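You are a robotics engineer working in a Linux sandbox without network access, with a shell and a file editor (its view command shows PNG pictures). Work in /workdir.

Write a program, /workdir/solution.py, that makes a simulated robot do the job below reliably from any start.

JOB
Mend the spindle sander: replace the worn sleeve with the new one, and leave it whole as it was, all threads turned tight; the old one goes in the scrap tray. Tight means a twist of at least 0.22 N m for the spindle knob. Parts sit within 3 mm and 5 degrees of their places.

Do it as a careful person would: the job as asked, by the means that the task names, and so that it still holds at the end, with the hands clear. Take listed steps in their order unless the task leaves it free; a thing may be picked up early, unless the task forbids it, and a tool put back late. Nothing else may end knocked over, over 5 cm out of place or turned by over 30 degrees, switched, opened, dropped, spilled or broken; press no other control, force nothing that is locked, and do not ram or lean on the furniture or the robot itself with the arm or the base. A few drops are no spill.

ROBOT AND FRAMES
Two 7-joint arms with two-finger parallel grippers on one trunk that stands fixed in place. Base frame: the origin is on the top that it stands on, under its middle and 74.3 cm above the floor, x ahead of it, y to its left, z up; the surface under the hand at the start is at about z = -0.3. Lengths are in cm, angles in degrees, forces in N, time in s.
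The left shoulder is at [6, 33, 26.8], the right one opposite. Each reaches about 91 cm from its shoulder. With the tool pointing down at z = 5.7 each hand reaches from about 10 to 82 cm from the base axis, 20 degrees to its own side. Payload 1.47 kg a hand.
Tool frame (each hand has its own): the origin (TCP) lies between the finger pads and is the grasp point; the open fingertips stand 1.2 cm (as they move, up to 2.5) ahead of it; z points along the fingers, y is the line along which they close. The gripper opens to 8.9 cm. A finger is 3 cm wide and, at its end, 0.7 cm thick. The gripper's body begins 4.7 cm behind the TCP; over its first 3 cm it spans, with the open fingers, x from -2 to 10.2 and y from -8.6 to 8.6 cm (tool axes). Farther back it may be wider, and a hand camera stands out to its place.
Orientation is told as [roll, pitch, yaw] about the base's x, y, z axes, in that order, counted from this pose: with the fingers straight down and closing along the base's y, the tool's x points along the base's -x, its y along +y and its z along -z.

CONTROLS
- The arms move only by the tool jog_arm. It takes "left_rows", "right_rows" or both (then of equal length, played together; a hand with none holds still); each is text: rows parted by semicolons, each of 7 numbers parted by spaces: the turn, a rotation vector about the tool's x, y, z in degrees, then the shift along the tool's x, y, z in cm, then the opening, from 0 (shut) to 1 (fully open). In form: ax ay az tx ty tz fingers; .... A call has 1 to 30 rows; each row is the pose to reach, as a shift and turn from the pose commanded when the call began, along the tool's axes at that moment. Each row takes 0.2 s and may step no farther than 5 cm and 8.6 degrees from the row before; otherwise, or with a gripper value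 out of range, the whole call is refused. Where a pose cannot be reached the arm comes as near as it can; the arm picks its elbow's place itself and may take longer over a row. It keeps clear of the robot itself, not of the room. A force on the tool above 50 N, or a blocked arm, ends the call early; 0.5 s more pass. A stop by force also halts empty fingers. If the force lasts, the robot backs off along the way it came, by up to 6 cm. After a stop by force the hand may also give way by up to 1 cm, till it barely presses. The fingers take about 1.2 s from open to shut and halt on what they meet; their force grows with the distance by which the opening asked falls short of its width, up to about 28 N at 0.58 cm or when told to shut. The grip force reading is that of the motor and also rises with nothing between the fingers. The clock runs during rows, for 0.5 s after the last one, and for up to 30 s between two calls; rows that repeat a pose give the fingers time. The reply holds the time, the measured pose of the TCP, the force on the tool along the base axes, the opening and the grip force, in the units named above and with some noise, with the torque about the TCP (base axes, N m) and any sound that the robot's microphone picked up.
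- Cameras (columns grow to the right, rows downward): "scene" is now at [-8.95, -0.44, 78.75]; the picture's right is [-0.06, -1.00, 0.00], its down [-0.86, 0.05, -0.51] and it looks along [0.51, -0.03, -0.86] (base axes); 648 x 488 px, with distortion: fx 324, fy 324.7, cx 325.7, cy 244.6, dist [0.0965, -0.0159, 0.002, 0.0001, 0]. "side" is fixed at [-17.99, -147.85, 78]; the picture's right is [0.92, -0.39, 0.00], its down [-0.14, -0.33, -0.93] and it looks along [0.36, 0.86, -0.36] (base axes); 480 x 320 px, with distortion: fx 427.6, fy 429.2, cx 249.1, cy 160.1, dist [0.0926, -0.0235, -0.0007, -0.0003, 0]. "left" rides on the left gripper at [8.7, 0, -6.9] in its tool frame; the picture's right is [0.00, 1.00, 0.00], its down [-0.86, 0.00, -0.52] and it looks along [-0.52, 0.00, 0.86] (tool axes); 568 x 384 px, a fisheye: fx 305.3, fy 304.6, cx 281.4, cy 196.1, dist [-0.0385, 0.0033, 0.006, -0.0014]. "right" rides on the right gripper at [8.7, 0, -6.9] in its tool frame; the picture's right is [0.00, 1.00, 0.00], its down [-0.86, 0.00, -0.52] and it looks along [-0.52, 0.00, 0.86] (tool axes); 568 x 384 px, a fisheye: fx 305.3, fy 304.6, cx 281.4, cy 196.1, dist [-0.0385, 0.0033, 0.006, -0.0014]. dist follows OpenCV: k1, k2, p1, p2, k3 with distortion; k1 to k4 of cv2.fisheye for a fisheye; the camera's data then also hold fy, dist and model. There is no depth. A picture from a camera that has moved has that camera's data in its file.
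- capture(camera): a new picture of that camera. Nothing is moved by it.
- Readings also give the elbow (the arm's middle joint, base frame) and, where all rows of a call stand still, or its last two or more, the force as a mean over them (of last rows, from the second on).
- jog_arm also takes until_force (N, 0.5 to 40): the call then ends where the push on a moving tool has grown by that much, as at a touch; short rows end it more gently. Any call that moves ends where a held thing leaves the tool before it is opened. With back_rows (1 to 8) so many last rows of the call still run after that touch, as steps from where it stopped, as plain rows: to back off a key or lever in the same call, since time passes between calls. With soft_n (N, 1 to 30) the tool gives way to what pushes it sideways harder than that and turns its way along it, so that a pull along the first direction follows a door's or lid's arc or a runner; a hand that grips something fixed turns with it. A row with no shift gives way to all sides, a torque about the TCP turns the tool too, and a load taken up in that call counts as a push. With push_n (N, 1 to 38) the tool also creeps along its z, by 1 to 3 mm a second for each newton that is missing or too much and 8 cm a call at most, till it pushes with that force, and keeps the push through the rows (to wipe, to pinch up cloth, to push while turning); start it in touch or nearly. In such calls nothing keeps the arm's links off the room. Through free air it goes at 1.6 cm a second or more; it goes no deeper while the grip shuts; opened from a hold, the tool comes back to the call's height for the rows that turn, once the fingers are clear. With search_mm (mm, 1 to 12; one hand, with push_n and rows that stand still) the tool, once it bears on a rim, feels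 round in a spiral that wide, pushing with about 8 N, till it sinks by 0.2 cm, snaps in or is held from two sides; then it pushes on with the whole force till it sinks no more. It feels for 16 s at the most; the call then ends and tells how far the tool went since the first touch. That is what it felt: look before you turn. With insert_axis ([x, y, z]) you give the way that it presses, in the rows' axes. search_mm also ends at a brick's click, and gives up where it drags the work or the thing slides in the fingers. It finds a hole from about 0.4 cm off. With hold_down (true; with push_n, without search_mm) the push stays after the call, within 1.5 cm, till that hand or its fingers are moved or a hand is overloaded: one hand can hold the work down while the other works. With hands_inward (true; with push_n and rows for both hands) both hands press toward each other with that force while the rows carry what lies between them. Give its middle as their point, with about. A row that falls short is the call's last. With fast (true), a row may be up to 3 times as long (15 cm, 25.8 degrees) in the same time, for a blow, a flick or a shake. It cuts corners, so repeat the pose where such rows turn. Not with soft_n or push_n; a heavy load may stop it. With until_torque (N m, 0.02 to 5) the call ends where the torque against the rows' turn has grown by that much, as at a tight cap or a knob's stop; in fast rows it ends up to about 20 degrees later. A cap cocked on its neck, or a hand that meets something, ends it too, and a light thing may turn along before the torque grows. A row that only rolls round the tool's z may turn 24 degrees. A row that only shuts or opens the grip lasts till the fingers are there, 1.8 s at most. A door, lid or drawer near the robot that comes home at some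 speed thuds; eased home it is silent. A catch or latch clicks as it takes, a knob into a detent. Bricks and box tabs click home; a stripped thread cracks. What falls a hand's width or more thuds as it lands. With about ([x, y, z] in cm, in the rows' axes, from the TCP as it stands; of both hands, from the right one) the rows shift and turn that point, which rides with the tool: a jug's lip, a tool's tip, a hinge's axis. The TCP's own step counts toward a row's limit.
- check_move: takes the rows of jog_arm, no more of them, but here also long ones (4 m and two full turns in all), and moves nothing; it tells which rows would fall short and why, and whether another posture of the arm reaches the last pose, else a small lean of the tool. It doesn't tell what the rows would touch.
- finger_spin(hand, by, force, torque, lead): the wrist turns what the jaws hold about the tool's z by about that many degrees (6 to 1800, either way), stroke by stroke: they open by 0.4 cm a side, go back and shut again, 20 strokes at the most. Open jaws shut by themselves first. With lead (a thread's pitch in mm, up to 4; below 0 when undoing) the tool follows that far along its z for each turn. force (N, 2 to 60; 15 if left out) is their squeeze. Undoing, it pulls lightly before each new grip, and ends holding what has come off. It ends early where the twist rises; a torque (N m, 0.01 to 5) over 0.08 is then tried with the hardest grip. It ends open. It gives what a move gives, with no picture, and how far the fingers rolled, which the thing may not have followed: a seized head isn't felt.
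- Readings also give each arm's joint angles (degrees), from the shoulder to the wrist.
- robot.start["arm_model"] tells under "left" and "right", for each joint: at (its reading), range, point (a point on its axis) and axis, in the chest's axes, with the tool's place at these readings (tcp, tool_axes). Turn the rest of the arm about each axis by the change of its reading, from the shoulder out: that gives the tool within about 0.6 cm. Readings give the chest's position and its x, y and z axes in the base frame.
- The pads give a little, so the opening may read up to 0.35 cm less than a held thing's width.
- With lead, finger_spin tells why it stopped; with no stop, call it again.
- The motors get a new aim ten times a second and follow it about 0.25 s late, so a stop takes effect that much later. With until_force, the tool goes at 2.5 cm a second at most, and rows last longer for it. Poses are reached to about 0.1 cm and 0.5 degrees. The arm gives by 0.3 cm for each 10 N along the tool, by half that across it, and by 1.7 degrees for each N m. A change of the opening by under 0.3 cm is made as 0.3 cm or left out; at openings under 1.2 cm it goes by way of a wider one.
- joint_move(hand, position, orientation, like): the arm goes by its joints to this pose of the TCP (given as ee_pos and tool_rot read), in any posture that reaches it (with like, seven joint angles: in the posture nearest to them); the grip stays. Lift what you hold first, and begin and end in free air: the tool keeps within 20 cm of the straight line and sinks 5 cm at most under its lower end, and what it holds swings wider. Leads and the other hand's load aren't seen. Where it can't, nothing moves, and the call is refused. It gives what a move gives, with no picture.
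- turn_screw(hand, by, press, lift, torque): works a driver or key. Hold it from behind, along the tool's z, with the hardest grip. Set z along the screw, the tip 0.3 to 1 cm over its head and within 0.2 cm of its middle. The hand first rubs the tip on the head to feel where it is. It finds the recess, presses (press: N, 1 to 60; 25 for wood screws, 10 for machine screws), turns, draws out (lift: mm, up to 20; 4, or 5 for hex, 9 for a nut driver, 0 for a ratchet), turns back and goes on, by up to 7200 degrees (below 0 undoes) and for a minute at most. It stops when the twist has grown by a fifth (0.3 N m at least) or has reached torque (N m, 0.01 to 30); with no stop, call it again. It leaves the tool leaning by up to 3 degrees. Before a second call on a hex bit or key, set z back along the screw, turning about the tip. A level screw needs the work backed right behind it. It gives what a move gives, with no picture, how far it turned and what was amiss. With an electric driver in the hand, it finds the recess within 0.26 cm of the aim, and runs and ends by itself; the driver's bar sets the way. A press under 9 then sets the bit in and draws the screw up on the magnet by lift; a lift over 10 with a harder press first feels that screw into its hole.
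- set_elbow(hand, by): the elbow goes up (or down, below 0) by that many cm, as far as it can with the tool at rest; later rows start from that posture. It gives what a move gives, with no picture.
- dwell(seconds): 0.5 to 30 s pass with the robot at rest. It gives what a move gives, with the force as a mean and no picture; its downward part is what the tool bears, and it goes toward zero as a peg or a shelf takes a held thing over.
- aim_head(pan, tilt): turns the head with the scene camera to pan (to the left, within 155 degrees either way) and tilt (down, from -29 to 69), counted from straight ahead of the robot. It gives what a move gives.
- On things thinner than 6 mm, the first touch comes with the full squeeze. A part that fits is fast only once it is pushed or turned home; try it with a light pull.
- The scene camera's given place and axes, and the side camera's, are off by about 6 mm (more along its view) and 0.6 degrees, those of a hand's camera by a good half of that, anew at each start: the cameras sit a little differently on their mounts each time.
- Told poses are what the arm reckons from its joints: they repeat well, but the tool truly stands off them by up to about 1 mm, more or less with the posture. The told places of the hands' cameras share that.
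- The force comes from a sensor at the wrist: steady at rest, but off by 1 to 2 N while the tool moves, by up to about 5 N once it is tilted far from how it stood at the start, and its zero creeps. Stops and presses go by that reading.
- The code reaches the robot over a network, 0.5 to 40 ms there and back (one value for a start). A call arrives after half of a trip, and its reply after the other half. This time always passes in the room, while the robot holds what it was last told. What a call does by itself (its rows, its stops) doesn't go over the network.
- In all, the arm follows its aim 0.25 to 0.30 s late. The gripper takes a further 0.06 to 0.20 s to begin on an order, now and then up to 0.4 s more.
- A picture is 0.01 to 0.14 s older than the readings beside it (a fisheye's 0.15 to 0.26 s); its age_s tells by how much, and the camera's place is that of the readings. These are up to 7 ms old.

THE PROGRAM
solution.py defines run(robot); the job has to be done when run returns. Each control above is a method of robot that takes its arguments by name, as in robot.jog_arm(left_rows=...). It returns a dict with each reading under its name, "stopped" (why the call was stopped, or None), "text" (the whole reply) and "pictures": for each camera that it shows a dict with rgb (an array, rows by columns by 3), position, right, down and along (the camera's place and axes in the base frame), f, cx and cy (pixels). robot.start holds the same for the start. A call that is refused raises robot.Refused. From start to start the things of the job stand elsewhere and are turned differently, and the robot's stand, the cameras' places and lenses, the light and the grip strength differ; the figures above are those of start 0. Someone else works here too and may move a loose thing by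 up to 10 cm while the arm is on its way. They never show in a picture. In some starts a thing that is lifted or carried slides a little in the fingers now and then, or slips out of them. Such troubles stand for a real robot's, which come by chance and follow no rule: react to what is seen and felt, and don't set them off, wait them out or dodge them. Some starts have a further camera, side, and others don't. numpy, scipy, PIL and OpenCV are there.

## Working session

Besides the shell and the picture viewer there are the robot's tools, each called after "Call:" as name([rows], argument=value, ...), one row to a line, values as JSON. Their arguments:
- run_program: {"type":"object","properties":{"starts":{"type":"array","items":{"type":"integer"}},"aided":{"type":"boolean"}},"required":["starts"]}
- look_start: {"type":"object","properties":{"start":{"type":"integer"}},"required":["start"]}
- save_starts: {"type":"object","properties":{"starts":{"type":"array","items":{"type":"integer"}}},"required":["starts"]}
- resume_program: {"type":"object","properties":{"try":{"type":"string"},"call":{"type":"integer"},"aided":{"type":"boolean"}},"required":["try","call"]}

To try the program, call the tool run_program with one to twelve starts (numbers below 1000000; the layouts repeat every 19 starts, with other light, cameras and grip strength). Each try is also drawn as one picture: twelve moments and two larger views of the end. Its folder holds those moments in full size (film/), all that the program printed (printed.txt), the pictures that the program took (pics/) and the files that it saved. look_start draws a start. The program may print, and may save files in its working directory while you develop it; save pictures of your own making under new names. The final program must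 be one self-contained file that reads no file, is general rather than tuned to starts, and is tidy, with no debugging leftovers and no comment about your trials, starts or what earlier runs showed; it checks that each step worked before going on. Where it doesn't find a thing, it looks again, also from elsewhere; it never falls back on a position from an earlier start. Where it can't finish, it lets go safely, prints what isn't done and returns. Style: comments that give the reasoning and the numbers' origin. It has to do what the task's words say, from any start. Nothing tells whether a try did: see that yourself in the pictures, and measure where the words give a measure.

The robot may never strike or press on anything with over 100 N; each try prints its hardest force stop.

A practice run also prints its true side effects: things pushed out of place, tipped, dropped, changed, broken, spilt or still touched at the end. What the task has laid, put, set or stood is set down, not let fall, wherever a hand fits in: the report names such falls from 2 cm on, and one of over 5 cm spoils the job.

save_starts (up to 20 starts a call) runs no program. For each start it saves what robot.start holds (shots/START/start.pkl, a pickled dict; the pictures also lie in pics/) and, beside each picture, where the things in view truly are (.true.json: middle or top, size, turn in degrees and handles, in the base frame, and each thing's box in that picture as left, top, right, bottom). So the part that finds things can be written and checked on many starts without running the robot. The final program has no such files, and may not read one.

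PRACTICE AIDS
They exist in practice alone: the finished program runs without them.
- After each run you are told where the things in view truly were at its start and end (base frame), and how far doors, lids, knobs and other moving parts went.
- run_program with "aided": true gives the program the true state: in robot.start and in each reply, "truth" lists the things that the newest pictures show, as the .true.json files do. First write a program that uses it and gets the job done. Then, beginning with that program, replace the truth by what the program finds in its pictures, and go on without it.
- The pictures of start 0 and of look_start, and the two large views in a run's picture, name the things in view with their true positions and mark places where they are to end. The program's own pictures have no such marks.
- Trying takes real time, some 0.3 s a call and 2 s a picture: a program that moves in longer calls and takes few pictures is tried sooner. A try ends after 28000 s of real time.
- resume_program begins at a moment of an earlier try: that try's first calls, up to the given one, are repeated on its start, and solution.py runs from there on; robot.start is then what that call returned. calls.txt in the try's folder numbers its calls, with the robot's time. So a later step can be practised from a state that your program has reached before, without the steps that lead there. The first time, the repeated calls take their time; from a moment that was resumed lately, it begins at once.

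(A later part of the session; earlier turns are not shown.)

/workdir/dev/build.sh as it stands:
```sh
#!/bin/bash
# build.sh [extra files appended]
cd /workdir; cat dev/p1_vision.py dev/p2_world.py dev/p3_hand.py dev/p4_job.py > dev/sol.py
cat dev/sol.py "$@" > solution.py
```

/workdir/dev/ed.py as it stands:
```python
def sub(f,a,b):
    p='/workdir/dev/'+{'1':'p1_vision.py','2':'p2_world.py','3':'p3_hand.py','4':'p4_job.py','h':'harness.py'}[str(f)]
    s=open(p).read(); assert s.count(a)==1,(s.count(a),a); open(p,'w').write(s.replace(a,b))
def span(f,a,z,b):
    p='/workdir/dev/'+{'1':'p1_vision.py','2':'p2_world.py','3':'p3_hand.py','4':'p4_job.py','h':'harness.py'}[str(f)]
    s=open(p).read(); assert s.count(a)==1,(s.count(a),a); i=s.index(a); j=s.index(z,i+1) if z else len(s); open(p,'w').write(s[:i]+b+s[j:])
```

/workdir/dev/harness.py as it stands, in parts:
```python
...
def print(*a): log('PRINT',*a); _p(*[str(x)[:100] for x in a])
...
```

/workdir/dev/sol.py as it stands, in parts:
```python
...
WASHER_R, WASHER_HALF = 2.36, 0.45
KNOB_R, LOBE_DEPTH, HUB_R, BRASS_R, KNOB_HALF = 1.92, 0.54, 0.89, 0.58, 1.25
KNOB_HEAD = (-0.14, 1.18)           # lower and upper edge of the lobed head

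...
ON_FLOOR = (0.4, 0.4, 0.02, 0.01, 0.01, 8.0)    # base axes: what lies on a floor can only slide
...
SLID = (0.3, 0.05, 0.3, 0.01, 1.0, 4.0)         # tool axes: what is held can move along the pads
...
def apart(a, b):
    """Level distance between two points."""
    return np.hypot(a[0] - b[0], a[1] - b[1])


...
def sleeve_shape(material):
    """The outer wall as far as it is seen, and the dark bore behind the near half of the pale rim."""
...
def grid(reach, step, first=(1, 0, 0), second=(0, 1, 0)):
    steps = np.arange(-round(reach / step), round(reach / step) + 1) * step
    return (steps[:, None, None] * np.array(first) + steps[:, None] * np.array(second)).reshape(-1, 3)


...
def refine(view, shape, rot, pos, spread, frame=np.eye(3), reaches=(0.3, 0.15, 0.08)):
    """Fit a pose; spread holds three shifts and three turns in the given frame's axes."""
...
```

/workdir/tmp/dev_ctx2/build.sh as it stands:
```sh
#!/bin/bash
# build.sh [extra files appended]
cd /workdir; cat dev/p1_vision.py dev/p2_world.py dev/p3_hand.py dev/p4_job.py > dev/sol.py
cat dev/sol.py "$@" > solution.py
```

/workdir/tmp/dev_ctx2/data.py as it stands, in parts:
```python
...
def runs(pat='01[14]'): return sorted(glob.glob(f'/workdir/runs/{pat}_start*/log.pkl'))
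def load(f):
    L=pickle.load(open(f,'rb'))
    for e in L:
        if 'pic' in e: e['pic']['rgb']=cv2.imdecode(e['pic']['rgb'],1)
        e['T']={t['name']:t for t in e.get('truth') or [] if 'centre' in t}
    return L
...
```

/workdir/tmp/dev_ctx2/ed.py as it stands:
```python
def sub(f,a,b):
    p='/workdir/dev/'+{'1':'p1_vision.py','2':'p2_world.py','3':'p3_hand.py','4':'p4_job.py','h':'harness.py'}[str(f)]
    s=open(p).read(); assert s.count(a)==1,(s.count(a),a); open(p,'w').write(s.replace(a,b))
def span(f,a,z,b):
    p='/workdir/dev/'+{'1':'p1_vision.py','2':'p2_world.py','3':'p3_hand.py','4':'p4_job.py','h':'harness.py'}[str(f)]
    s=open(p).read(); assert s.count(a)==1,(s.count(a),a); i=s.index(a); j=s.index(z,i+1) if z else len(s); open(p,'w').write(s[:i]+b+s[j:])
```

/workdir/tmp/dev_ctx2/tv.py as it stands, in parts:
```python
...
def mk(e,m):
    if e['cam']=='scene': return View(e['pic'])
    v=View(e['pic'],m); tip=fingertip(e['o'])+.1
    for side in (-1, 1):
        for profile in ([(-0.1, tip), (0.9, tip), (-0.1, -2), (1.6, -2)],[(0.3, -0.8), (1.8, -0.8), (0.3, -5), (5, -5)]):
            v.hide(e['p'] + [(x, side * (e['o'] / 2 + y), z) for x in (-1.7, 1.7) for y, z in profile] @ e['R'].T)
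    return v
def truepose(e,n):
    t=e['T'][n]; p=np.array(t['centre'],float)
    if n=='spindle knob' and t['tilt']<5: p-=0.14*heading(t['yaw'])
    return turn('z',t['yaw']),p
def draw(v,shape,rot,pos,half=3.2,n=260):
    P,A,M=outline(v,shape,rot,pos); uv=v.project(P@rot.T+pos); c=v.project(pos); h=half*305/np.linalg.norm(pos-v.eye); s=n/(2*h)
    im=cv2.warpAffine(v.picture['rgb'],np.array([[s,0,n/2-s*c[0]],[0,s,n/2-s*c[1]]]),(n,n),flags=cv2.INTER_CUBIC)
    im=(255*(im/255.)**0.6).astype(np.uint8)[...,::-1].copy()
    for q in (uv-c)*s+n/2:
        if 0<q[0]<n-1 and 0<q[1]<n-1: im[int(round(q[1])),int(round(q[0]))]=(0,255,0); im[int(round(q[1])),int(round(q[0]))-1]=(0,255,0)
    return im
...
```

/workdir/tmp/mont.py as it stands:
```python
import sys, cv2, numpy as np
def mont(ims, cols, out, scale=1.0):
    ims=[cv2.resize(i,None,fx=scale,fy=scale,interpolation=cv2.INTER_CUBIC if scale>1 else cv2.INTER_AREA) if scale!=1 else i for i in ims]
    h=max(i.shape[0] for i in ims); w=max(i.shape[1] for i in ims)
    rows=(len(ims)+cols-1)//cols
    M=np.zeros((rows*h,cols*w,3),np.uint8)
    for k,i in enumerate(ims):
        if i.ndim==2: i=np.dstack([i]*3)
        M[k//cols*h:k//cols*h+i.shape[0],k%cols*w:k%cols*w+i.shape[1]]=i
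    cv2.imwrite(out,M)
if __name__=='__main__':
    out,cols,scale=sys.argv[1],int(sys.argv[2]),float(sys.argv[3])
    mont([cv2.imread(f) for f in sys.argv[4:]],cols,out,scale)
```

```bash
cd /workdir && cat tmp/k2.py; echo ------; cat tmp/k3.py; echo -----; cat tmp/stats.py; echo ----; cat tmp/tight.py; ls runs | tail -30; cat dev/meas.py
```

```text
import sys; sys.path.insert(0,'dev')
from tv import *
from multiprocessing import Pool
P={'knob':('spindle knob',knob_shape),'washer':('drum washer',washer_shape),'new sleeve':('new sleeve',sleeve_shape('new'))}
def one(f):
    L=load(f); out={}
    for n,(tn,sh) in P.items():
        s=''
        for i,e in enumerate(L):
            if e['cam']=='scene' or tn not in e['T']: continue
            rot,pos=truepose(e,tn)
            if e['load']==n or (e['load'] is None and np.linalg.norm(pos-e['p'])<3.6 and pos[2]<6):
                v=mk(e,e['mount'])
                a=refine(v,sh,rot,pos,(.3,.3,.3,.01,.15,4),e['R']); b=refine(v,sh,rot,pos,(.3,.3,.3,.01,8,4),e['R'])
                tl=np.degrees(np.arcsin(b[1][:,2]@e['R'][:,0]))
                if s.count('|')<6: s+=f" |{'H' if e['load'] else 'f'} {a[0]:.2f} {a[2][2]-pos[2]:+.2f} t{tl:+.0f}/{e['T'][tn]['tilt']}"
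        out[n]=f.split('/')[3][2:]+s.replace('0.','.')
    return out
R=Pool(8).map(one,runs('016')[:1]+runs('019')+runs('021'))
for n in P:
    print(n)
    for r in R:
        if '|' in r[n]: print(r[n])
------
import sys,re; sys.path.insert(0,'dev')
from tv import *
for run,pat in (('025_start16','in=[-0.58, 0.03, 2.05]'),('022_start17','in=[-0.55, -0.09, 1.98]')):
    T=open(f'runs/{run}/log.txt').read(); i=int(re.findall(r'pic#(\d+)',T[:T.index(pat)])[-1])
    L=load(f'runs/{run}/log.pkl'); ims=[] if run[2]=='5' else ims
    for e in L[i-1:i+1]:
        v=mk(e,e['mount']); rot,pos=truepose(e,'spindle knob'); R=e['R']; o=[]
        for s in sorted(grid(0.8, 0.4, R[:, 0], R[:, 2]), key=np.linalg.norm):
            a=refine(v,knob_shape,rot,pos+s,SLID,R); o.append((round(float(a[0]),2),round(float(np.linalg.norm(pos-v.eye)/np.linalg.norm(a[2]-v.eye)),3),a))
        o.sort(key=lambda x:-x[0]); print(run,e['load'],np.round((pos-e['p'])@R,2),[x[:2] for x in o[:12:2]]); ims.append(draw(v,knob_shape,*o[0][2][1:],n=300))
mont(ims,4,'tmp/m.png',1)
-----
import sys,re,glob,numpy as np,collections
S=collections.defaultdict(list)
for f in sorted(sum([glob.glob(f'runs/{a}_*/log.txt') for a in sys.argv[1:]],[])):
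    L=open(f).read().split('\n'); st=f.split('/')[1]; part=''; fm=(0,''); first=False
    for l in L:
        if l.startswith(('put_on','fasten','scrap','take_off')): part=l.split(' ',1)[1].strip()
        m=re.match(r'  locate (.*) seated=(\w+) sup=\(\[([\d.]+).*z=(\S+)',l)
        if m: S['locate sup '+m[1]].append(float(m[3])); S['locate z '+m[1]].append(float(m[4]))
        m=re.match(r'  sight (.*) True match=\(\[([\d.]+)',l)
        if m: S['sight '+m[1]].append(float(m[2]))
        if re.match(r'  sight (.*) False',l): print(st,l[:80])
        m=re.match(r'  check_load (.*) sup=\(\[([\d.]+).*err=\[(.*?)\]',l)
        if m: e=eval(m[3]); S['load sup '+m[1]].append(float(m[2])); S['load err '+m[1]].append(np.hypot(e[0],e[1])); S['load ez '+m[1]].append(e[2])
        m=re.match(r'  grip (.*) sup=\(\[([\d.]+)',l)
        if m: S['grip sup '+m[1]].append(float(m[2]))
        if 'search_mm' in l: S['search '+part].append(1)
        m=re.search(r' f=\[(.*?)\]',l)
        if m: fm=max(fm,(np.linalg.norm(eval(m[1])),l))
        m=re.search(r'q3,7=(\S+),',l)
        if m: S['swing'].append(float(m[1]))
    S['max force'].append(fm[0])
    if fm[0]>14: print(st,fm[1][:170])
for k in sorted(S): print(f'{k:24s} n={len(S[k])}',np.round(np.percentile(S[k],[0,50,100]),2))
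----
import sys,re,glob
for f in sorted(glob.glob(f'runs/{sys.argv[1]}_*/log.txt')):
    L=open(f).read().split('\n'); i=max(k for k,l in enumerate(L) if l.startswith('start_thread')) if any(l.startswith('start_thread') for l in L) else None
    if i is None: continue
    out=[];on=False
    for l in L[i:]:
        if 'run_down' in l: on='True' in l; out.append(('S' if on else 'r')+l.split('foot=')[1])
        elif 'draw_tight' in l: on='True' in l; out.append(l.split()[1][0])
        elif on and 'mz=' in l: out.append(re.search(r'mz=(\S+)',l)[1].replace('0.','.'))
    print(f.split('/')[1],' '.join(out))
019_start12
019_start16
019_start4
019_start5
020_start1
020_start10
020_start16
020_start5
021_start2
021_start7
021_start8
022_start17
022_start18
022_start2
022_start3
022_start6
022_start7
022_start8
022_start9
023_start3
023_start9
024_start1
024_start16
024_start5
025_start1
025_start16
025_start5
026_start18
026_start2
026_start7
def _y(job):
    job.look(); return _TR['spindle knob']['yaw']
_F=[0]; _read=Hand.read
def _rd(s,r): _read(s,r); _F[0]=r['left_contact_force'][2]
Hand.read=_rd
def _measure(job,tag):
    b=job.bench; h=job.left; k=b.knob; job.locate(k); y0=_TR['spindle knob']['yaw']; pose=job.wrench_pose(-140); job.reach_for(k,pose); tot=0; o=[]
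    for s in range(6):
        job.grip(k); a=280
        if s==0:
            for i in range(8): h.spin(b.sander.pos,-4,4); o.append(str(h.moment[2])[2:])
            a-=32
        h.spin(b.sander.pos,-a,18,PITCH); tot+=280; h.release(); k.pos[:2]=b.sander.pos[:2]; h.wind_to(job.wrench_pose(-140))
    job.grip(k); h.move(raised(h.aim,0.25)); fs=[]
    for i in range(56):
        h.spin(b.sander.pos,-5,5,PITCH); tot+=5; fs.append(_F[0])
        if _F[0]>-1.5:
            h.move(raised(h.aim,0.2))
            if _F[0]>-1.5: break
    y=_y(job); _p(tag,'free after',tot+wrap(y-y0-tot),'back',*o); k.seated=False
```

```bash
cd /workdir && cat dev/tv.py dev/data.py; ls runs | head -80 | tr '\n' ' '
```

```text
import sys; sys.path.insert(0,'/workdir/dev'); sys.path.insert(0,'/workdir/tmp')
from data import *
import sol,time
from sol import *
CAL=pickle.load(open('/workdir/tmp/cal.pkl','rb'))
def mk(e,m):
    if e['cam']=='scene': return View(e['pic'])
    v=View(e['pic'],m); tip=fingertip(e['o'])+.1
    for side in (-1, 1):
        for profile in ([(-0.1, tip), (0.9, tip), (-0.1, -2), (1.6, -2)],[(0.3, -0.8), (1.8, -0.8), (0.3, -5), (5, -5)]):
            v.hide(e['p'] + [(x, side * (e['o'] / 2 + y), z) for x in (-1.7, 1.7) for y, z in profile] @ e['R'].T)
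    return v
def truepose(e,n):
    t=e['T'][n]; p=np.array(t['centre'],float)
    if n=='spindle knob' and t['tilt']<5: p-=0.14*heading(t['yaw'])
    return turn('z',t['yaw']),p
def draw(v,shape,rot,pos,half=3.2,n=260):
    P,A,M=outline(v,shape,rot,pos); uv=v.project(P@rot.T+pos); c=v.project(pos); h=half*305/np.linalg.norm(pos-v.eye); s=n/(2*h)
    im=cv2.warpAffine(v.picture['rgb'],np.array([[s,0,n/2-s*c[0]],[0,s,n/2-s*c[1]]]),(n,n),flags=cv2.INTER_CUBIC)
    im=(255*(im/255.)**0.6).astype(np.uint8)[...,::-1].copy()
    for q in (uv-c)*s+n/2:
        if 0<q[0]<n-1 and 0<q[1]<n-1: im[int(round(q[1])),int(round(q[0]))]=(0,255,0); im[int(round(q[1])),int(round(q[0]))-1]=(0,255,0)
    return im
def hmap(h): return cv2.resize(cv2.applyColorMap((np.clip(h/28,0,1)*255).astype(np.uint8)[::-1,::-1],cv2.COLORMAP_TURBO),None,fx=3,fy=3,interpolation=cv2.INTER_NEAREST)
import pickle,glob,cv2,numpy as np,sys
sys.path.insert(0,'/workdir/tmp')
from mont import mont
def runs(pat='01[14]'): return sorted(glob.glob(f'/workdir/runs/{pat}_start*/log.pkl'))
def load(f):
    L=pickle.load(open(f,'rb'))
    for e in L:
        if 'pic' in e: e['pic']['rgb']=cv2.imdecode(e['pic']['rgb'],1)
        e['T']={t['name']:t for t in e.get('truth') or [] if 'centre' in t}
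    return L
def proj(pic,P):
    A=np.array([pic['right'],pic['down'],pic['along']]); q=(np.asarray(P,float)-pic['position'])@A.T
    x,y=q[...,0]/q[...,2],q[...,1]/q[...,2]; k=pic['dist']; r=np.hypot(x,y)+1e-9
    if pic['model']=='fisheye':
        t=np.arctan(r); s=t*(1+k[0]*t**2+k[1]*t**4+k[2]*t**6+k[3]*t**8)/r; x,y=x*s,y*s
    else:
        s=1+k[0]*r**2+k[1]*r**4; x,y=x*s+2*k[2]*x*y+k[3]*(r*r+2*x*x),y*s+k[2]*(r*r+2*y*y)+2*k[3]*x*y
    return np.stack([pic['f']*x+pic['cx'],pic['fy']*y+pic['cy']],-1)
def rect(pic,c,z,half,n):
    g=np.linspace(-half,half,n); X,Y=np.meshgrid(c[0]-g,c[1]-g,indexing='ij')
    uv=proj(pic,np.stack([X,Y,X*0+z],-1)).astype(np.float32)
    return cv2.remap(pic['rgb'],uv[...,0],uv[...,1],cv2.INTER_CUBIC)
002_start0 003_start0 004_start0 005_start0 006_start0 007_start0 008_start0 009_start0 010_start0 011_start1 011_start2 011_start3 012_start1 013_start1 014_start10 014_start11 014_start13 014_start14 014_start15 014_start16 014_start4 014_start5 014_start6 014_start7 014_start8 014_start9 015_start0 016_start0 016_start1 016_start16 017_start0 017_start5 018_start16 019_start1 019_start10 019_start12 019_start16 019_start4 019_start5 020_start1 020_start10 020_start16 020_start5 021_start2 021_start7 021_start8 022_start17 022_start18 022_start2 022_start3 022_start6 022_start7 022_start8 022_start9 023_start3 023_start9 024_start1 024_start16 024_start5 025_start1 025_start16 025_start5 026_start18 026_start2 026_start7 
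```

```bash
cd /workdir && cat > tmp/k4.py <<'E'
# in-hand benchmark: prior = true in-hand pose at previous picture
import sys; sys.path.insert(0,'dev')
from tv import *
from multiprocessing import Pool
P={'knob':('spindle knob',knob_shape),'washer':('drum washer',washer_shape),'new sleeve':('new sleeve',sleeve_shape('new'))}
def one(f):
    L=load(f); out=[]
    for n,(tn,sh) in P.items():
        prev=None; rf=None
        for i,e in enumerate(L):
            if e['cam']!='left' or tn not in e['T']: continue
            rot,pos=truepose(e,tn); R=e['R']
            if e['load'] is None and np.linalg.norm(pos-e['p'])<3.6 and pos[2]<6:
                v=mk(e,e['mount']); a=refine(v,sh,rot,pos,SLID,R)
                p0=pos.copy(); p0[2]=e['bz']+{'knob':1.25,'washer':.45,'new sleeve':3.8}[n]
                b=refine(v,sh,rot,p0,ON_FLOOR)
                rf=np.linalg.norm(b[2]-v.eye)/np.linalg.norm(a[2]-v.eye); prev=(b[2]-e['p'])@R; prev[1]=0
            elif e['load']==n and prev is not None:
                v=mk(e,e['mount']); pr=e['p']+R@prev; c=[]
                for s in sorted(grid(0.8, 0.4, R[:, 0], R[:, 2]), key=np.linalg.norm):
                    a=refine(v,sh,rot,pr+s,SLID,R); c.append((a[0],(a[2]-e['p'])@R))
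                out.append(dict(f=f.split('/')[3],n=n,i=i,rf=rf,prev=prev,true=(pos-e['p'])@R,eye=(v.eye-e['p'])@R,c=c,tilt=e['T'][tn]['tilt']))
                prev=(pos-e['p'])@R
            elif e['load'] is None: prev=None
    return out
R=sum(Pool(2).map(one,runs('019')+runs('02[0-6]')),[])
pickle.dump(R,open('tmp/k4.pkl','wb')); print(len(R))
E
time python3 tmp/k4.py
cat > tmp/k5.py <<'E'
import pickle,numpy as np
R=pickle.load(open('tmp/k4.pkl','rb'))
def pick(r,gain,brk):
    best=(0,None)
    for c in r['c']:
        if c[0]>best[0]+gain: best=c
        if best[0]>brk: break
    return best
for n in ('knob','washer','new sleeve'):
    Q=[r for r in R if r['n']==n]
    print(n,len(Q),'slides',sorted([round(float(np.linalg.norm((r['true']-r['prev'])[[0,2]])),2) for r in Q])[-8:])
    ratio=np.array([np.linalg.norm(r['true']-r['eye'])/np.linalg.norm(pick(r,.08,.65)[1]-r['eye']) for r in Q]); rf=np.array([r['rf'] for r in Q])
    print('  ratio',np.round(np.percentile(ratio,[0,10,50,90,100]),3),'rf',np.round(np.percentile(rf,[0,10,50,90,100]),3),'corr',np.corrcoef(ratio,rf)[0,1].round(2))
    for gain,brk in ((0,.8),(.08,.8),(.08,.7),(.08,.6)):
      for damp in (0,.5,1):
        o=[]
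        for tol in (0.0,.015,.025):
            E=[]
            for r in Q:
                b=pick(r,gain,brk); ray=(b[1]-r['eye'])*(1+damp*(r['rf']-1)); ab=(r['prev']-r['eye'])[2]/ray[2]
                p=r['eye']+ray*(ab if abs(ab-1)<tol else 1); E.append(np.linalg.norm((p-r['true'])[:2]))
            o.append(np.round(np.percentile(E,[50,90,100]),2))
        print('  ',gain,brk,damp,*o)
E
python3 tmp/k5.py
```

```text
222
knob 146 slides [0.31, 0.32, 0.33, 0.34, 0.39, 0.41, 0.49, 0.57]
  ratio [0.943 0.972 1.008 1.017 1.039] rf [1.    1.003 1.006 1.015 1.02 ] corr 0.28
   0 0.8 0 [0.2  0.49 0.59] [0.19 0.49 0.59] [0.15 0.49 0.59]
   0 0.8 0.5 [0.19 0.52 0.62] [0.19 0.51 0.62] [0.16 0.51 0.62]
   0 0.8 1 [0.17 0.54 0.64] [0.19 0.52 0.64] [0.16 0.52 0.64]
   0.08 0.8 0 [0.16 0.36 0.54] [0.12 0.37 0.56] [0.1  0.37 0.56]
   0.08 0.8 0.5 [0.13 0.39 0.56] [0.11 0.39 0.56] [0.1  0.39 0.56]
   0.08 0.8 1 [0.1  0.42 0.59] [0.1  0.42 0.59] [0.1  0.42 0.59]
   0.08 0.7 0 [0.15 0.31 0.54] [0.1  0.29 0.56] [0.09 0.29 0.56]
   0.08 0.7 0.5 [0.11 0.33 0.56] [0.1  0.33 0.56] [0.09 0.32 0.56]
   0.08 0.7 1 [0.08 0.38 0.59] [0.09 0.38 0.59] [0.09 0.38 0.59]
   0.08 0.6 0 [0.14 0.27 0.54] [0.1  0.26 0.54] [0.09 0.24 0.54]
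   0.08 0.6 0.5 [0.11 0.31 0.56] [0.1  0.31 0.56] [0.09 0.3  0.56]
   0.08 0.6 1 [0.08 0.34 0.59] [0.09 0.34 0.59] [0.09 0.33 0.59]
washer 31 slides [0.28, 0.37, 0.4, 0.52, 0.55, 0.59, 0.64, 0.68]
  ratio [0.999 1.002 1.006 1.016 1.054] rf [0.999 1.001 1.003 1.006 1.008] corr 0.24
   0 0.8 0 [0.08 0.15 0.17] [0.08 0.15 0.2 ] [0.08 0.14 0.2 ]
   0 0.8 0.5 [0.07 0.11 0.15] [0.08 0.15 0.2 ] [0.08 0.12 0.2 ]
   0 0.8 1 [0.06 0.1  0.13] [0.08 0.12 0.2 ] [0.08 0.12 0.2 ]
   0.08 0.8 0 [0.08 0.15 0.17] [0.08 0.15 0.2 ] [0.08 0.14 0.2 ]
   0.08 0.8 0.5 [0.07 0.11 0.15] [0.08 0.15 0.2 ] [0.08 0.12 0.2 ]
   0.08 0.8 1 [0.06 0.1  0.13] [0.08 0.12 0.2 ] [0.08 0.12 0.2 ]
   0.08 0.7 0 [0.08 0.15 0.35] [0.08 0.17 0.4 ] [0.08 0.18 0.4 ]
   0.08 0.7 0.5 [0.07 0.12 0.34] [0.08 0.18 0.4 ] [0.08 0.18 0.4 ]
   0.08 0.7 1 [0.06 0.1  0.34] [0.08 0.18 0.4 ] [0.08 0.18 0.4 ]
   0.08 0.6 0 [0.08 0.15 0.35] [0.08 0.17 0.4 ] [0.08 0.18 0.4 ]
   0.08 0.6 0.5 [0.07 0.12 0.34] [0.08 0.18 0.4 ] [0.08 0.18 0.4 ]
   0.08 0.6 1 [0.06 0.1  0.34] [0.08 0.18 0.4 ] [0.08 0.18 0.4 ]
new sleeve 45 slides [0.21, 0.25, 0.27, 0.46, 0.63, 0.84, 1.02, 1.25]
  ratio [0.984 0.987 1.002 1.012 1.021] rf [1.006 1.008 1.012 1.015 1.017] corr 0.2
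   0 0.8 0 [0.08 0.13 0.2 ] [0.08 0.13 0.2 ] [0.07 0.12 0.2 ]
   0 0.8 0.5 [0.07 0.15 0.17] [0.08 0.15 0.17] [0.06 0.1  0.17]
   0 0.8 1 [0.08 0.2  0.25] [0.07 0.2  0.25] [0.08 0.17 0.25]
   0.08 0.8 0 [0.08 0.13 0.2 ] [0.08 0.13 0.2 ] [0.07 0.12 0.2 ]
   0.08 0.8 0.5 [0.07 0.15 0.17] [0.08 0.15 0.17] [0.06 0.1  0.17]
   0.08 0.8 1 [0.08 0.2  0.25] [0.07 0.2  0.25] [0.08 0.17 0.25]
   0.08 0.7 0 [0.08 0.13 0.2 ] [0.08 0.13 0.2 ] [0.07 0.12 0.2 ]
   0.08 0.7 0.5 [0.07 0.15 0.17] [0.08 0.15 0.17] [0.06 0.1  0.17]
   0.08 0.7 1 [0.08 0.2  0.25] [0.07 0.2  0.25] [0.08 0.17 0.25]
   0.08 0.6 0 [0.08 0.14 0.2 ] [0.08 0.14 0.2 ] [0.07 0.13 0.2 ]
   0.08 0.6 0.5 [0.07 0.15 0.17] [0.08 0.15 0.17] [0.07 0.1  0.17]
   0.08 0.6 1 [0.08 0.2  0.25] [0.07 0.2  0.25] [0.08 0.17 0.25]
real	1m24.768s
user	1m57.632s
sys	0m0.846s
```

```bash
cd /workdir && cat > tmp/k6.py <<'E'
import pickle,numpy as np
R=pickle.load(open('tmp/k4.pkl','rb'))
import collections
D=collections.defaultdict(list)
for r in R:
    if r['n']!='knob': continue
    rr=lambda c:np.linalg.norm(r['true']-r['eye'])/np.linalg.norm(c[1]-r['eye'])
    b=max(r['c'],key=lambda c:c[0])
    D[r['f']].append(f"{r['i']}:{r['c'][0][0]:.2f}/{(rr(r['c'][0])-1)*100:+.0f},{b[0]:.2f}/{(rr(b)-1)*100:+.0f}".replace('0.','.'))
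for k,v in D.items(): print(k,*v[:9])
E
python3 tmp/k6.py; grep -h -A12 "^start_thread" runs/022_*/log.txt | grep "check_load knob" | cut -c1-170
```

```text
019_start1 34:.72/+1,.75/-2 35:.65/+1,.67/+1
019_start10 37:.76/+1,.79/+1 38:.68/+0,.68/-2
019_start12 34:.75/+1,.86/-3 35:.75/-2,.81/-4
019_start16 58:.79/+1,.79/+1 59:.63/+1,.67/+0
019_start4 37:.80/+3,.80/+3 38:.76/+2,.80/+1 39:.72/+2,.74/-2
019_start5 32:.73/+2,.76/+2 33:.70/+2,.70/+2 34:.65/-2,.68/-3
022_start17 32:.80/+0,.82/+1 33:.76/+1,.78/-4 34:.74/+0,.79/-2 37:.82/+1,.82/+1 38:.81/+1,.82/+1 39:.65/+2,.68/-2
022_start18 35:.79/+1,.82/+1 36:.74/+2,.74/+2
022_start2 33:.81/+1,.81/+1 34:.71/+1,.73/+1
022_start3 32:.80/+1,.88/-4 33:.79/-3,.84/-4
022_start6 33:.79/+0,.83/+1 34:.78/+0,.80/+1
022_start7 32:.80/+0,.84/-3 33:.76/-4,.78/-4
022_start8 36:.76/+1,.77/+1 37:.78/+2,.81/-3 38:.78/+1,.78/+1
022_start9 32:.79/+1,.81/+1 33:.78/+1,.81/+1
023_start3 13:.79/+1,.85/-3 14:.72/-0,.76/-1 15:.68/-1,.82/-5 16:.70/+1,.71/+1 17:.65/+1,.67/-3
023_start9 13:.75/+1,.76/+2 14:.71/+2,.74/+3 15:.76/-3,.76/-4 16:.71/+1,.72/+2 17:.64/+2,.66/+2
025_start1 11:.83/+2,.87/-2 12:.79/-2,.83/-3 16:.78/+1,.80/+1 17:.78/+2,.78/+2 24:.78/+1,.78/+1 25:.79/+2,.79/+2 26:.66/+4,.70/-0
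025_start16 11:.77/+1,.81/+1 12:.73/+1,.75/+1 15:.84/+1,.84/+1 16:.81/+1,.81/+1 17:.79/-2,.83/-3 27:.69/+0,.79/-3 28:.77/-3,.81/-2 29:.71/-2,.73/-3
025_start5 11:.73/+2,.86/-3 12:.71/+1,.80/-3 13:.81/-3,.85/-3 20:.72/+2,.73/+2 21:.80/+1,.80/+1
026_start18 11:.80/+0,.82/+0 12:.78/+1,.81/+1 13:.74/+1,.74/+1 14:.63/+1,.63/+2 15:.62/+2,.62/+2 16:.70/+1,.72/+1 17:.79/+1,.80/+1 18:.83/+1,.83/+1 19:.70/-1,.84/+1
026_start2 11:.81/+1,.90/-3 12:.72/-1,.80/+2 13:.77/-5,.78/-5 14:.75/-3,.75/-3 15:.68/+0,.72/-2 16:.66/+1,.69/+2 17:.72/+1,.72/+1 18:.69/+1,.69/+1 19:.68/+1,.68/+1
026_start7 11:.75/+1,.89/-3 12:.81/-2,.89/-3 13:.79/+0,.81/-3 14:.67/-2,.83/-5 15:.62/+0,.64/-2 16:.67/+1,.68/+0 17:.70/+1,.74/-0 18:.74/+0,.75/-3 19:.66/+1,.67/-3
  check_load knob sup=([0.81, 0.8, 0.8], 4) in=[-0.55, -0.09, 1.98] tilt=1.3 foot=[-0.07, -0.57, 14.43] err=[-0.04, -0.45, -0.37] truetilt=0
  check_load knob sup=([0.8, 0.77], 2) in=[-0.58, -0.12, 1.98] tilt=1.6 foot=[-0.01, -0.02, 14.28] err=[-0.07, -0.5, -0.32] truetilt=0
  check_load knob sup=([0.82], 1) in=[0.06, -0.07, 1.61] tilt=0.5 foot=[0.64, 0.06, 14.75] err=[-0.04, 0.08, 0.05] truetilt=1
  check_load knob sup=([0.82], 1) in=[0.05, -0.06, 1.61] tilt=0.5 foot=[0.03, 0.04, 14.4] err=[-0.05, 0.06, 0.1] truetilt=1
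  check_load knob sup=([0.81], 1) in=[-0.01, 0.03, 1.59] tilt=0.6 foot=[-0.03, 0.09, 14.85] err=[-0.0, 0.13, -0.0] truetilt=1
  check_load knob sup=([0.79, 0.78, 0.78], 25) in=[0.01, 0.04, 1.59] tilt=1.2 foot=[-0.02, 0.1, 13.8] err=[-0.01, 0.13, -0.05] truetilt=1
  check_load knob sup=([0.81], 1) in=[-0.02, 0.06, 1.59] tilt=0.5 foot=[-0.06, 0.07, 14.8] err=[0.06, 0.14, 0.01] truetilt=0
  check_load knob sup=([0.75, 0.75, 0.73], 25) in=[-0.09, 0.08, 1.95] tilt=1.3 foot=[0.04, 0.03, 13.78] err=[0.05, 0.09, -0.01] truetilt=1
  check_load knob sup=([0.81], 1) in=[-0.04, 0.16, 1.58] tilt=0.2 foot=[-0.04, -0.07, 14.78] err=[0.08, 0.02, -0.03] truetilt=0
  check_load knob sup=([0.84, 0.79], 2) in=[-0.44, 0.16, 2.02] tilt=1.7 foot=[-0.09, -0.46, 13.43] err=[-0.07, -0.43, -0.38] truetilt=2
  check_load knob sup=([0.79, 0.78, 0.77], 25) in=[-0.09, -0.1, 1.57] tilt=0.6 foot=[-0.1, 0.03, 14.89] err=[0.01, 0.01, 0.06] truetilt=1
  check_load knob sup=([0.78, 0.77, 0.76], 25) in=[-0.45, -0.11, 1.98] tilt=1.6 foot=[-0.01, -0.3, 13.48] err=[0.01, -0.31, -0.25] truetilt=0
  check_load knob sup=([0.81, 0.8], 2) in=[0.02, 0.11, 1.62] tilt=0.6 foot=[-0.03, 0.14, 14.83] err=[-0.03, 0.05, 0.04] truetilt=1
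  check_load knob sup=([0.77, 0.77, 0.77], 25) in=[-0.41, 0.09, 2.14] tilt=0.1 foot=[-0.11, -0.46, 13.41] err=[-0.01, -0.43, -0.38] truetilt=3
  check_load knob sup=([0.78, 0.77, 0.77], 25) in=[-0.46, -0.07, 1.93] tilt=0.9 foot=[0.02, -0.43, 14.47] err=[0.06, -0.4, -0.19] truetilt=0
  check_load knob sup=([0.8, 0.76], 2) in=[-0.55, -0.09, 1.93] tilt=1.5 foot=[0.02, -0.06, 14.35] err=[0.05, -0.42, -0.21] truetilt=0
  check_load knob sup=([0.81], 1) in=[0.06, 0.05, 1.58] tilt=0.1 foot=[-0.01, -0.02, 14.8] err=[-0.05, 0.08, 0.02] truetilt=0
  check_load knob sup=([0.81, 0.79, 0.79], 5) in=[0.07, 0.05, 1.58] tilt=0.4 foot=[0.04, 0.08, 13.76] err=[-0.0, 0.08, -0.02] truetilt=0
```

```bash
cd /workdir && cat > tmp/k7.py <<'E'
import sys; sys.path.insert(0,'dev')
from tv import *
ims=[]
for run,i in (('019_start12',34),('022_start3',32),('026_start2',11),('022_start9',32),('022_start7',33),('025_start5',11)):
    e=load(f'runs/{run}/log.pkl')[i]; v=mk(e,e['mount']); rot,pos=truepose(e,'spindle knob')
    s,rot,pos=refine(v,knob_shape,rot,pos,SLID,e['R'],reaches=(.08,))
    ims.append(draw(v,knob_shape,rot,pos,half=2.5,n=440))
mont(ims,3,'tmp/m.png',1)
E
python3 tmp/k7.py
```

```text
(no output)
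```

View /workdir/tmp/m.png

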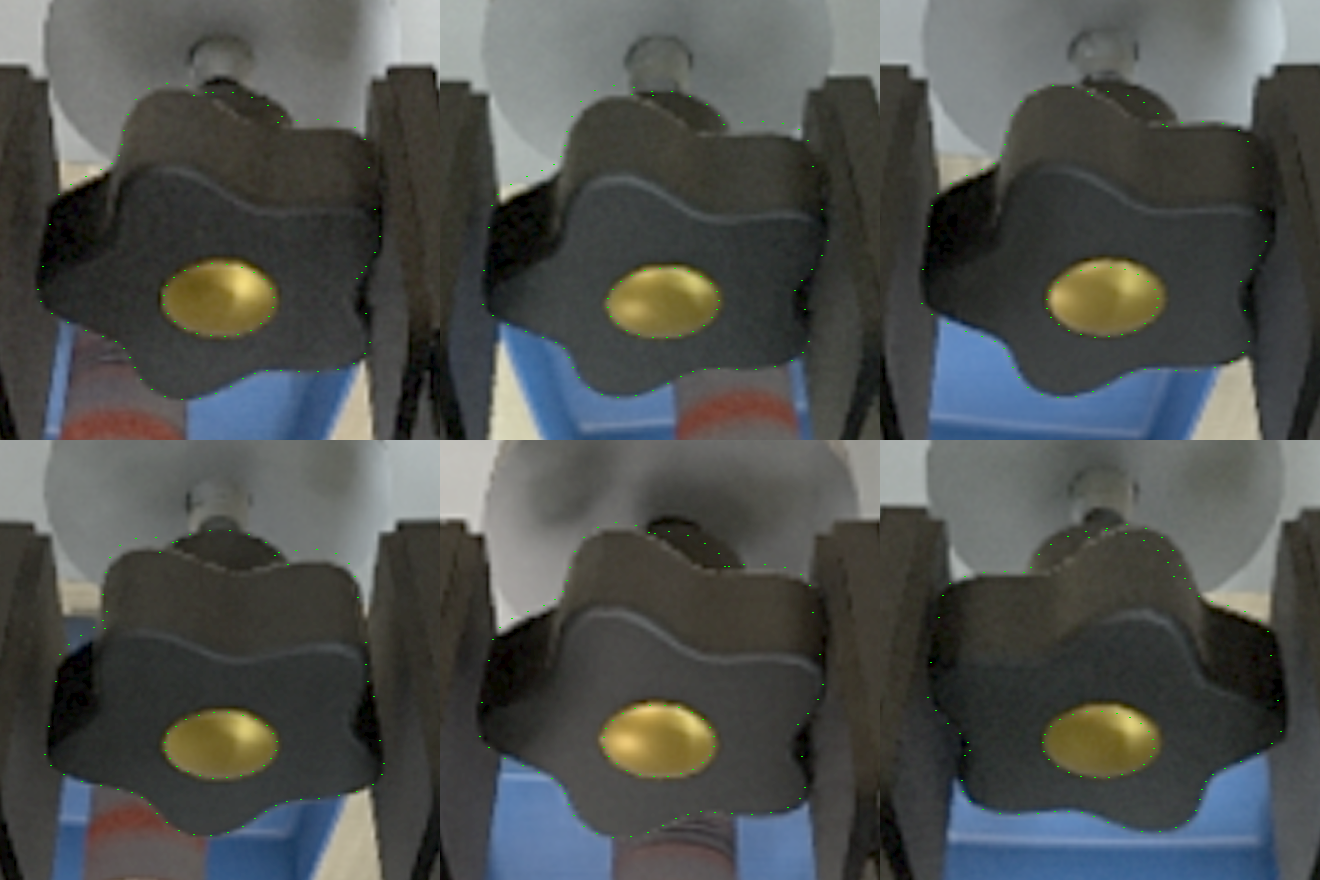

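```bash
cd /workdir && cat > tmp/k8.py <<'E'
import sys; sys.path.insert(0,'dev')
from tv import *
D=[]
for f in runs('019')+runs('02[0-6]'):
    L=load(f); nh=0;nf=0;nd=0
    for i,e in enumerate(L):
        if e['cam']!='left' or 'spindle knob' not in e['T'] or e['T']['spindle knob']['tilt']>1 or not np.any(e['mount']): continue
        rot,pos=truepose(e,'spindle knob'); d=np.linalg.norm(pos-e['p'])
        if e['load']=='knob' and nh<2: nh+=1; k='H'
        elif e['load'] is None and d<3.6 and nf<1: nf+=1; k='f'
        elif e['load'] is None and 3.6<d<22 and apart(pos,e['p'])<5 and nd<2: nd+=1; k='d'
        else: continue
        D.append((k,f.split('/')[3],{a:e[a] for a in ('cam','pic','o','p','R','mount')},rot,pos))
pickle.dump(D,open('tmp/k8.pkl','wb')); print(len(D),[sum(d[0]==k for d in D) for k in 'Hfd'])
E
python3 tmp/k8.py
cat > tmp/k9.py <<'E'
import sys; sys.path.insert(0,'dev')
from tv import *
from multiprocessing import Pool
D=[(k,f,mk(e,e['mount']),e['R'],rot,pos) for k,f,e,rot,pos in pickle.load(open('tmp/k8.pkl','rb'))]
def ev(p):
    sol.KNOB_R,sol.LOBE_DEPTH,lo,hi,sol.HUB_R,sol.BRASS_R=p; sol.KNOB_HEAD=(lo,hi); o={k:[] for k in 'Hfd'}
    for k,f,v,R,rot,pos in D:
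        a=refine(v,knob_shape,rot,pos,(.3,.15,.3,.01,1,4),R); o[k].append((a[0],100*(np.linalg.norm(pos-v.eye)/np.linalg.norm(a[2]-v.eye)-1)))
    return f'{p} '+' | '.join(f'{k} {np.mean(np.array(x)[:,0]):.3f} r {np.round(np.percentile(np.array(x)[:,1],[0,10,50,90,100]),1)}' for k,x in o.items())
if __name__=='__main__':
    b=[1.92,.54,-.14,1.18,.89,.58]; P=[b]
    for i,vals in ((2,(-.09,-.04,0.02)),(0,(1.88,1.85)),(1,(.5,.58)),(3,(1.12,1.24)),(4,(.85,)),(5,(.56,.6))):
        for x in vals: q=list(b); q[i]=x; P.append(q)
    for r in Pool(2).imap(ev,P): print(r)
E
time python3 tmp/k9.py
```

```text
144 [61, 26, 57]
[1.92, 0.54, -0.14, 1.18, 0.89, 0.58] H 0.758 r [-4.5 -2.3  1.1  2.   2.5] | f 0.760 r [-0.1  0.5  1.5  2.2  2.4] | d 0.839 r [-0.   0.4  0.9  1.5  2.7]
[1.92, 0.54, -0.09, 1.18, 0.89, 0.58] H 0.764 r [-3.6 -2.1  0.8  2.   2.2] | f 0.744 r [-0.3  0.4  1.3  2.1  2.3] | d 0.874 r [0.  0.3 0.9 1.5 2.5]
[1.92, 0.54, -0.04, 1.18, 0.89, 0.58] H 0.836 r [-2.8 -2.1  0.3  1.3  1.9] | f 0.776 r [-1.  -0.1  0.9  1.8  2.1] | d 0.884 r [0.2 0.5 1.  1.4 2.4]
[1.92, 0.54, 0.02, 1.18, 0.89, 0.58] H 0.879 r [-1.6 -0.   0.8  1.6  2. ] | f 0.844 r [-0.5  0.2  0.9  1.6  1.7] | d 0.888 r [0.4 0.7 1.3 1.7 2.5]
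[1.88, 0.54, -0.14, 1.18, 0.89, 0.58] H 0.762 r [-3.  -0.5  1.8  2.7  3.2] | f 0.749 r [0.5 1.4 2.4 3.2 3.7] | d 0.840 r [1.4 1.7 2.4 2.8 3.6]
[1.85, 0.54, -0.14, 1.18, 0.89, 0.58] H 0.767 r [-1.8 -0.6  2.   3.1  3.7] | f 0.734 r [1.3 1.9 2.8 3.9 4.8] | d 0.819 r [2.5 2.8 3.5 3.8 4.5]
[1.92, 0.5, -0.14, 1.18, 0.89, 0.58] H 0.756 r [-5.  -3.1  0.5  1.6  2. ] | f 0.752 r [-0.2  0.3  1.1  1.7  2.1] | d 0.849 r [-0.6 -0.3  0.6  1.5  2.5]
[1.92, 0.58, -0.14, 1.18, 0.89, 0.58] H 0.764 r [-3.6 -0.8  1.6  2.5  2.9] | f 0.769 r [0.  0.8 1.7 2.6 2.8] | d 0.839 r [0.5 0.7 1.2 1.9 2.7]
[1.92, 0.54, -0.14, 1.12, 0.89, 0.58] H 0.754 r [-3.7 -2.5  2.   3.1  3.6] | f 0.761 r [1.2 1.8 2.5 3.3 3.5] | d 0.836 r [0.5 0.9 1.6 2.4 3.4]
[1.92, 0.54, -0.14, 1.24, 0.89, 0.58] H 0.756 r [-5.3 -3.8 -0.   1.   1.3] | f 0.727 r [-1.3 -0.7  0.3  1.1  1.4] | d 0.847 r [-1.1 -0.2  0.3  0.9  2.1]
[1.92, 0.54, -0.14, 1.18, 0.85, 0.58] H 0.753 r [-4.5 -2.5  1.5  2.9  3.3] | f 0.762 r [0.9 1.4 2.  2.8 3.1] | d 0.831 r [-0.6  0.4  1.1  2.   2.8]
[1.92, 0.54, -0.14, 1.18, 0.89, 0.56] H 0.749 r [-3.6  0.6  1.6  2.5  3.2] | f 0.763 r [0.3 0.9 1.8 2.5 2.7] | d 0.844 r [-0.1  0.5  1.3  2.   3. ]
[1.92, 0.54, -0.14, 1.18, 0.89, 0.6] H 0.770 r [-4.6 -3.8 -0.7  1.2  2. ] | f 0.753 r [-0.5  0.2  1.1  1.9  2.1] | d 0.837 r [-0.8  0.1  0.7  1.2  1.9]
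real	0m18.608s
user	0m31.005s
sys	0m0.853s
```

```bash
cd /workdir && cat > tmp/k10.py <<'E'
import sys; sys.path.insert(0,'dev'); sys.path.insert(0,'tmp')
from k9 import *
def sc(p):
    sol.KNOB_R,sol.LOBE_DEPTH,lo,hi,sol.HUB_R,sol.BRASS_R=p; sol.KNOB_HEAD=(lo,hi); o=[]
    for k,f,v,R,rot,pos in D:
        a=refine(v,knob_shape,rot,pos,(.3,.15,.3,.01,1,4),R); r=100*(np.linalg.norm(pos-v.eye)/np.linalg.norm(a[2]-v.eye)-1); o.append(a[0]-0.02*r*r)
    return np.mean(o)
b=np.array([1.93,.52,.04,1.2,.89,.58]); pool=Pool(2); s=sc(b)
for st in (.03,.02,.02,.01,.01):
    for i in range(6):
        C=[np.round(b+np.eye(6)[i]*d*st*(.5 if i==5 else 1),3) for d in (-1,1)]; S=pool.map(sc,C)
        if max(S)>s: s=max(S); b=C[int(np.argmax(S))]
    print(round(s,4),ev(b.tolist()),flush=True)
E
time python3 tmp/k10.py
```

```text
0.8779 [1.93, 0.52, 0.07, 1.23, 0.92, 0.58] H 0.887 r [-2.1 -1.1 -0.1  0.6  0.8] | f 0.849 r [-1.6 -1.1 -0.3  0.3  0.3] | d 0.901 r [-0.8 -0.4  0.2  0.7  1.4]
0.8801 [1.93, 0.52, 0.09, 1.23, 0.92, 0.58] H 0.886 r [-1.9 -0.9 -0.   0.9  1. ] | f 0.850 r [-1.3 -0.9 -0.1  0.5  0.6] | d 0.907 r [-0.7 -0.3  0.3  0.7  1.5]
0.8801 [1.93, 0.52, 0.09, 1.23, 0.92, 0.58] H 0.886 r [-1.9 -0.9 -0.   0.9  1. ] | f 0.850 r [-1.3 -0.9 -0.1  0.5  0.6] | d 0.907 r [-0.7 -0.3  0.3  0.7  1.5]
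0.8825 [1.93, 0.51, 0.1, 1.22, 0.92, 0.58] H 0.883 r [-1.3 -0.7  0.2  0.9  1.2] | f 0.856 r [-1.2 -0.7  0.1  0.6  0.8] | d 0.911 r [-0.6 -0.3  0.3  0.8  1.6]
0.8872 [1.94, 0.52, 0.11, 1.21, 0.91, 0.575] H 0.886 r [-1.3 -0.5  0.4  1.   1.5] | f 0.869 r [-1.1 -0.6  0.2  0.8  0.9] | d 0.915 r [-0.6 -0.3  0.3  0.7  1.5]
real	1m24.744s
user	2m20.726s
sys	0m0.840s
```

```bash
cd /workdir/dev && python3 - <<'E'
from ed import *
sub(1,"1.92, 0.54, 0.89, 0.58, 1.25","1.94, 0.52, 0.92, 0.575, 1.25")
sub(1,"KNOB_HEAD = (-0.14, 1.18)           #","KNOB_HEAD = (0.1, 1.22)             #")
E
./build.sh dev/harness.py; cd ..; python3 tmp/k4.py; python3 tmp/k5.py | head -14; python3 tmp/k6.py | head -16
```

```text
222
knob 146 slides [0.31, 0.31, 0.32, 0.34, 0.39, 0.41, 0.49, 0.57]
  ratio [0.982 0.988 0.996 1.006 1.023] rf [0.988 0.991 0.995 1.    1.001] corr 0.51
   0 0.8 0 [0.07 0.12 0.33] [0.07 0.14 0.33] [0.08 0.17 0.31]
   0 0.8 0.5 [0.07 0.12 0.33] [0.07 0.14 0.33] [0.09 0.18 0.31]
   0 0.8 1 [0.07 0.13 0.33] [0.07 0.15 0.33] [0.08 0.18 0.31]
   0.08 0.8 0 [0.07 0.12 0.32] [0.07 0.13 0.32] [0.08 0.18 0.31]
   0.08 0.8 0.5 [0.06 0.12 0.32] [0.07 0.14 0.32] [0.08 0.18 0.31]
   0.08 0.8 1 [0.07 0.13 0.31] [0.07 0.15 0.21] [0.09 0.18 0.31]
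   0.08 0.7 0 [0.07 0.12 0.32] [0.07 0.13 0.32] [0.08 0.18 0.31]
   0.08 0.7 0.5 [0.06 0.12 0.32] [0.07 0.14 0.32] [0.08 0.18 0.31]
   0.08 0.7 1 [0.07 0.13 0.31] [0.07 0.15 0.21] [0.09 0.18 0.31]
   0.08 0.6 0 [0.07 0.12 0.32] [0.07 0.13 0.32] [0.08 0.18 0.31]
   0.08 0.6 0.5 [0.06 0.12 0.32] [0.07 0.14 0.32] [0.08 0.18 0.31]
   0.08 0.6 1 [0.07 0.13 0.31] [0.07 0.15 0.21] [0.09 0.18 0.31]
019_start1 34:.94/+0,.95/+1 35:.79/+1,.80/+1
019_start10 37:.90/+0,.92/+0 38:.84/+0,.86/+0
019_start12 34:.91/+0,.93/+0 35:.88/-1,.90/-1
019_start16 58:.89/-0,.90/+0 59:.71/-1,.72/-1
019_start4 37:.93/+1,.96/+1 38:.93/+1,.96/+1 39:.87/+0,.88/+1
019_start5 32:.92/+1,.92/+1 33:.86/+1,.86/+1 34:.79/+0,.79/+0
022_start17 32:.93/-1,.97/-1 33:.93/-0,.96/+0 34:.88/+1,.88/+1 37:.96/-1,.96/-1 38:.94/-0,.96/-0 39:.77/+1,.79/+1
022_start18 35:.89/+1,.90/+1 36:.87/+0,.87/+0
022_start2 33:.87/+0,.89/+0 34:.87/-0,.89/-1
022_start3 32:.97/-0,.97/-0 33:.90/-0,.92/-0
022_start6 33:.97/-1,.99/-0 34:.96/-1,.97/-1
022_start7 32:.96/-1,.97/-1 33:.86/-0,.87/+0
022_start8 36:.91/+0,.96/+1 37:.95/+1,.97/+1 38:.94/-0,.96/-0
022_start9 32:.96/-0,.96/-0 33:.93/-1,.93/-1
023_start3 13:.91/-0,.91/-0 14:.86/+1,.87/+0 15:.79/-1,.82/-1 16:.75/-1,.77/-1 17:.77/-0,.78/-0
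023_start9 13:.86/+1,.90/+0 14:.85/+1,.87/+1 15:.79/-1,.79/-1 16:.77/-0,.77/-0 17:.75/+0,.75/+0
```

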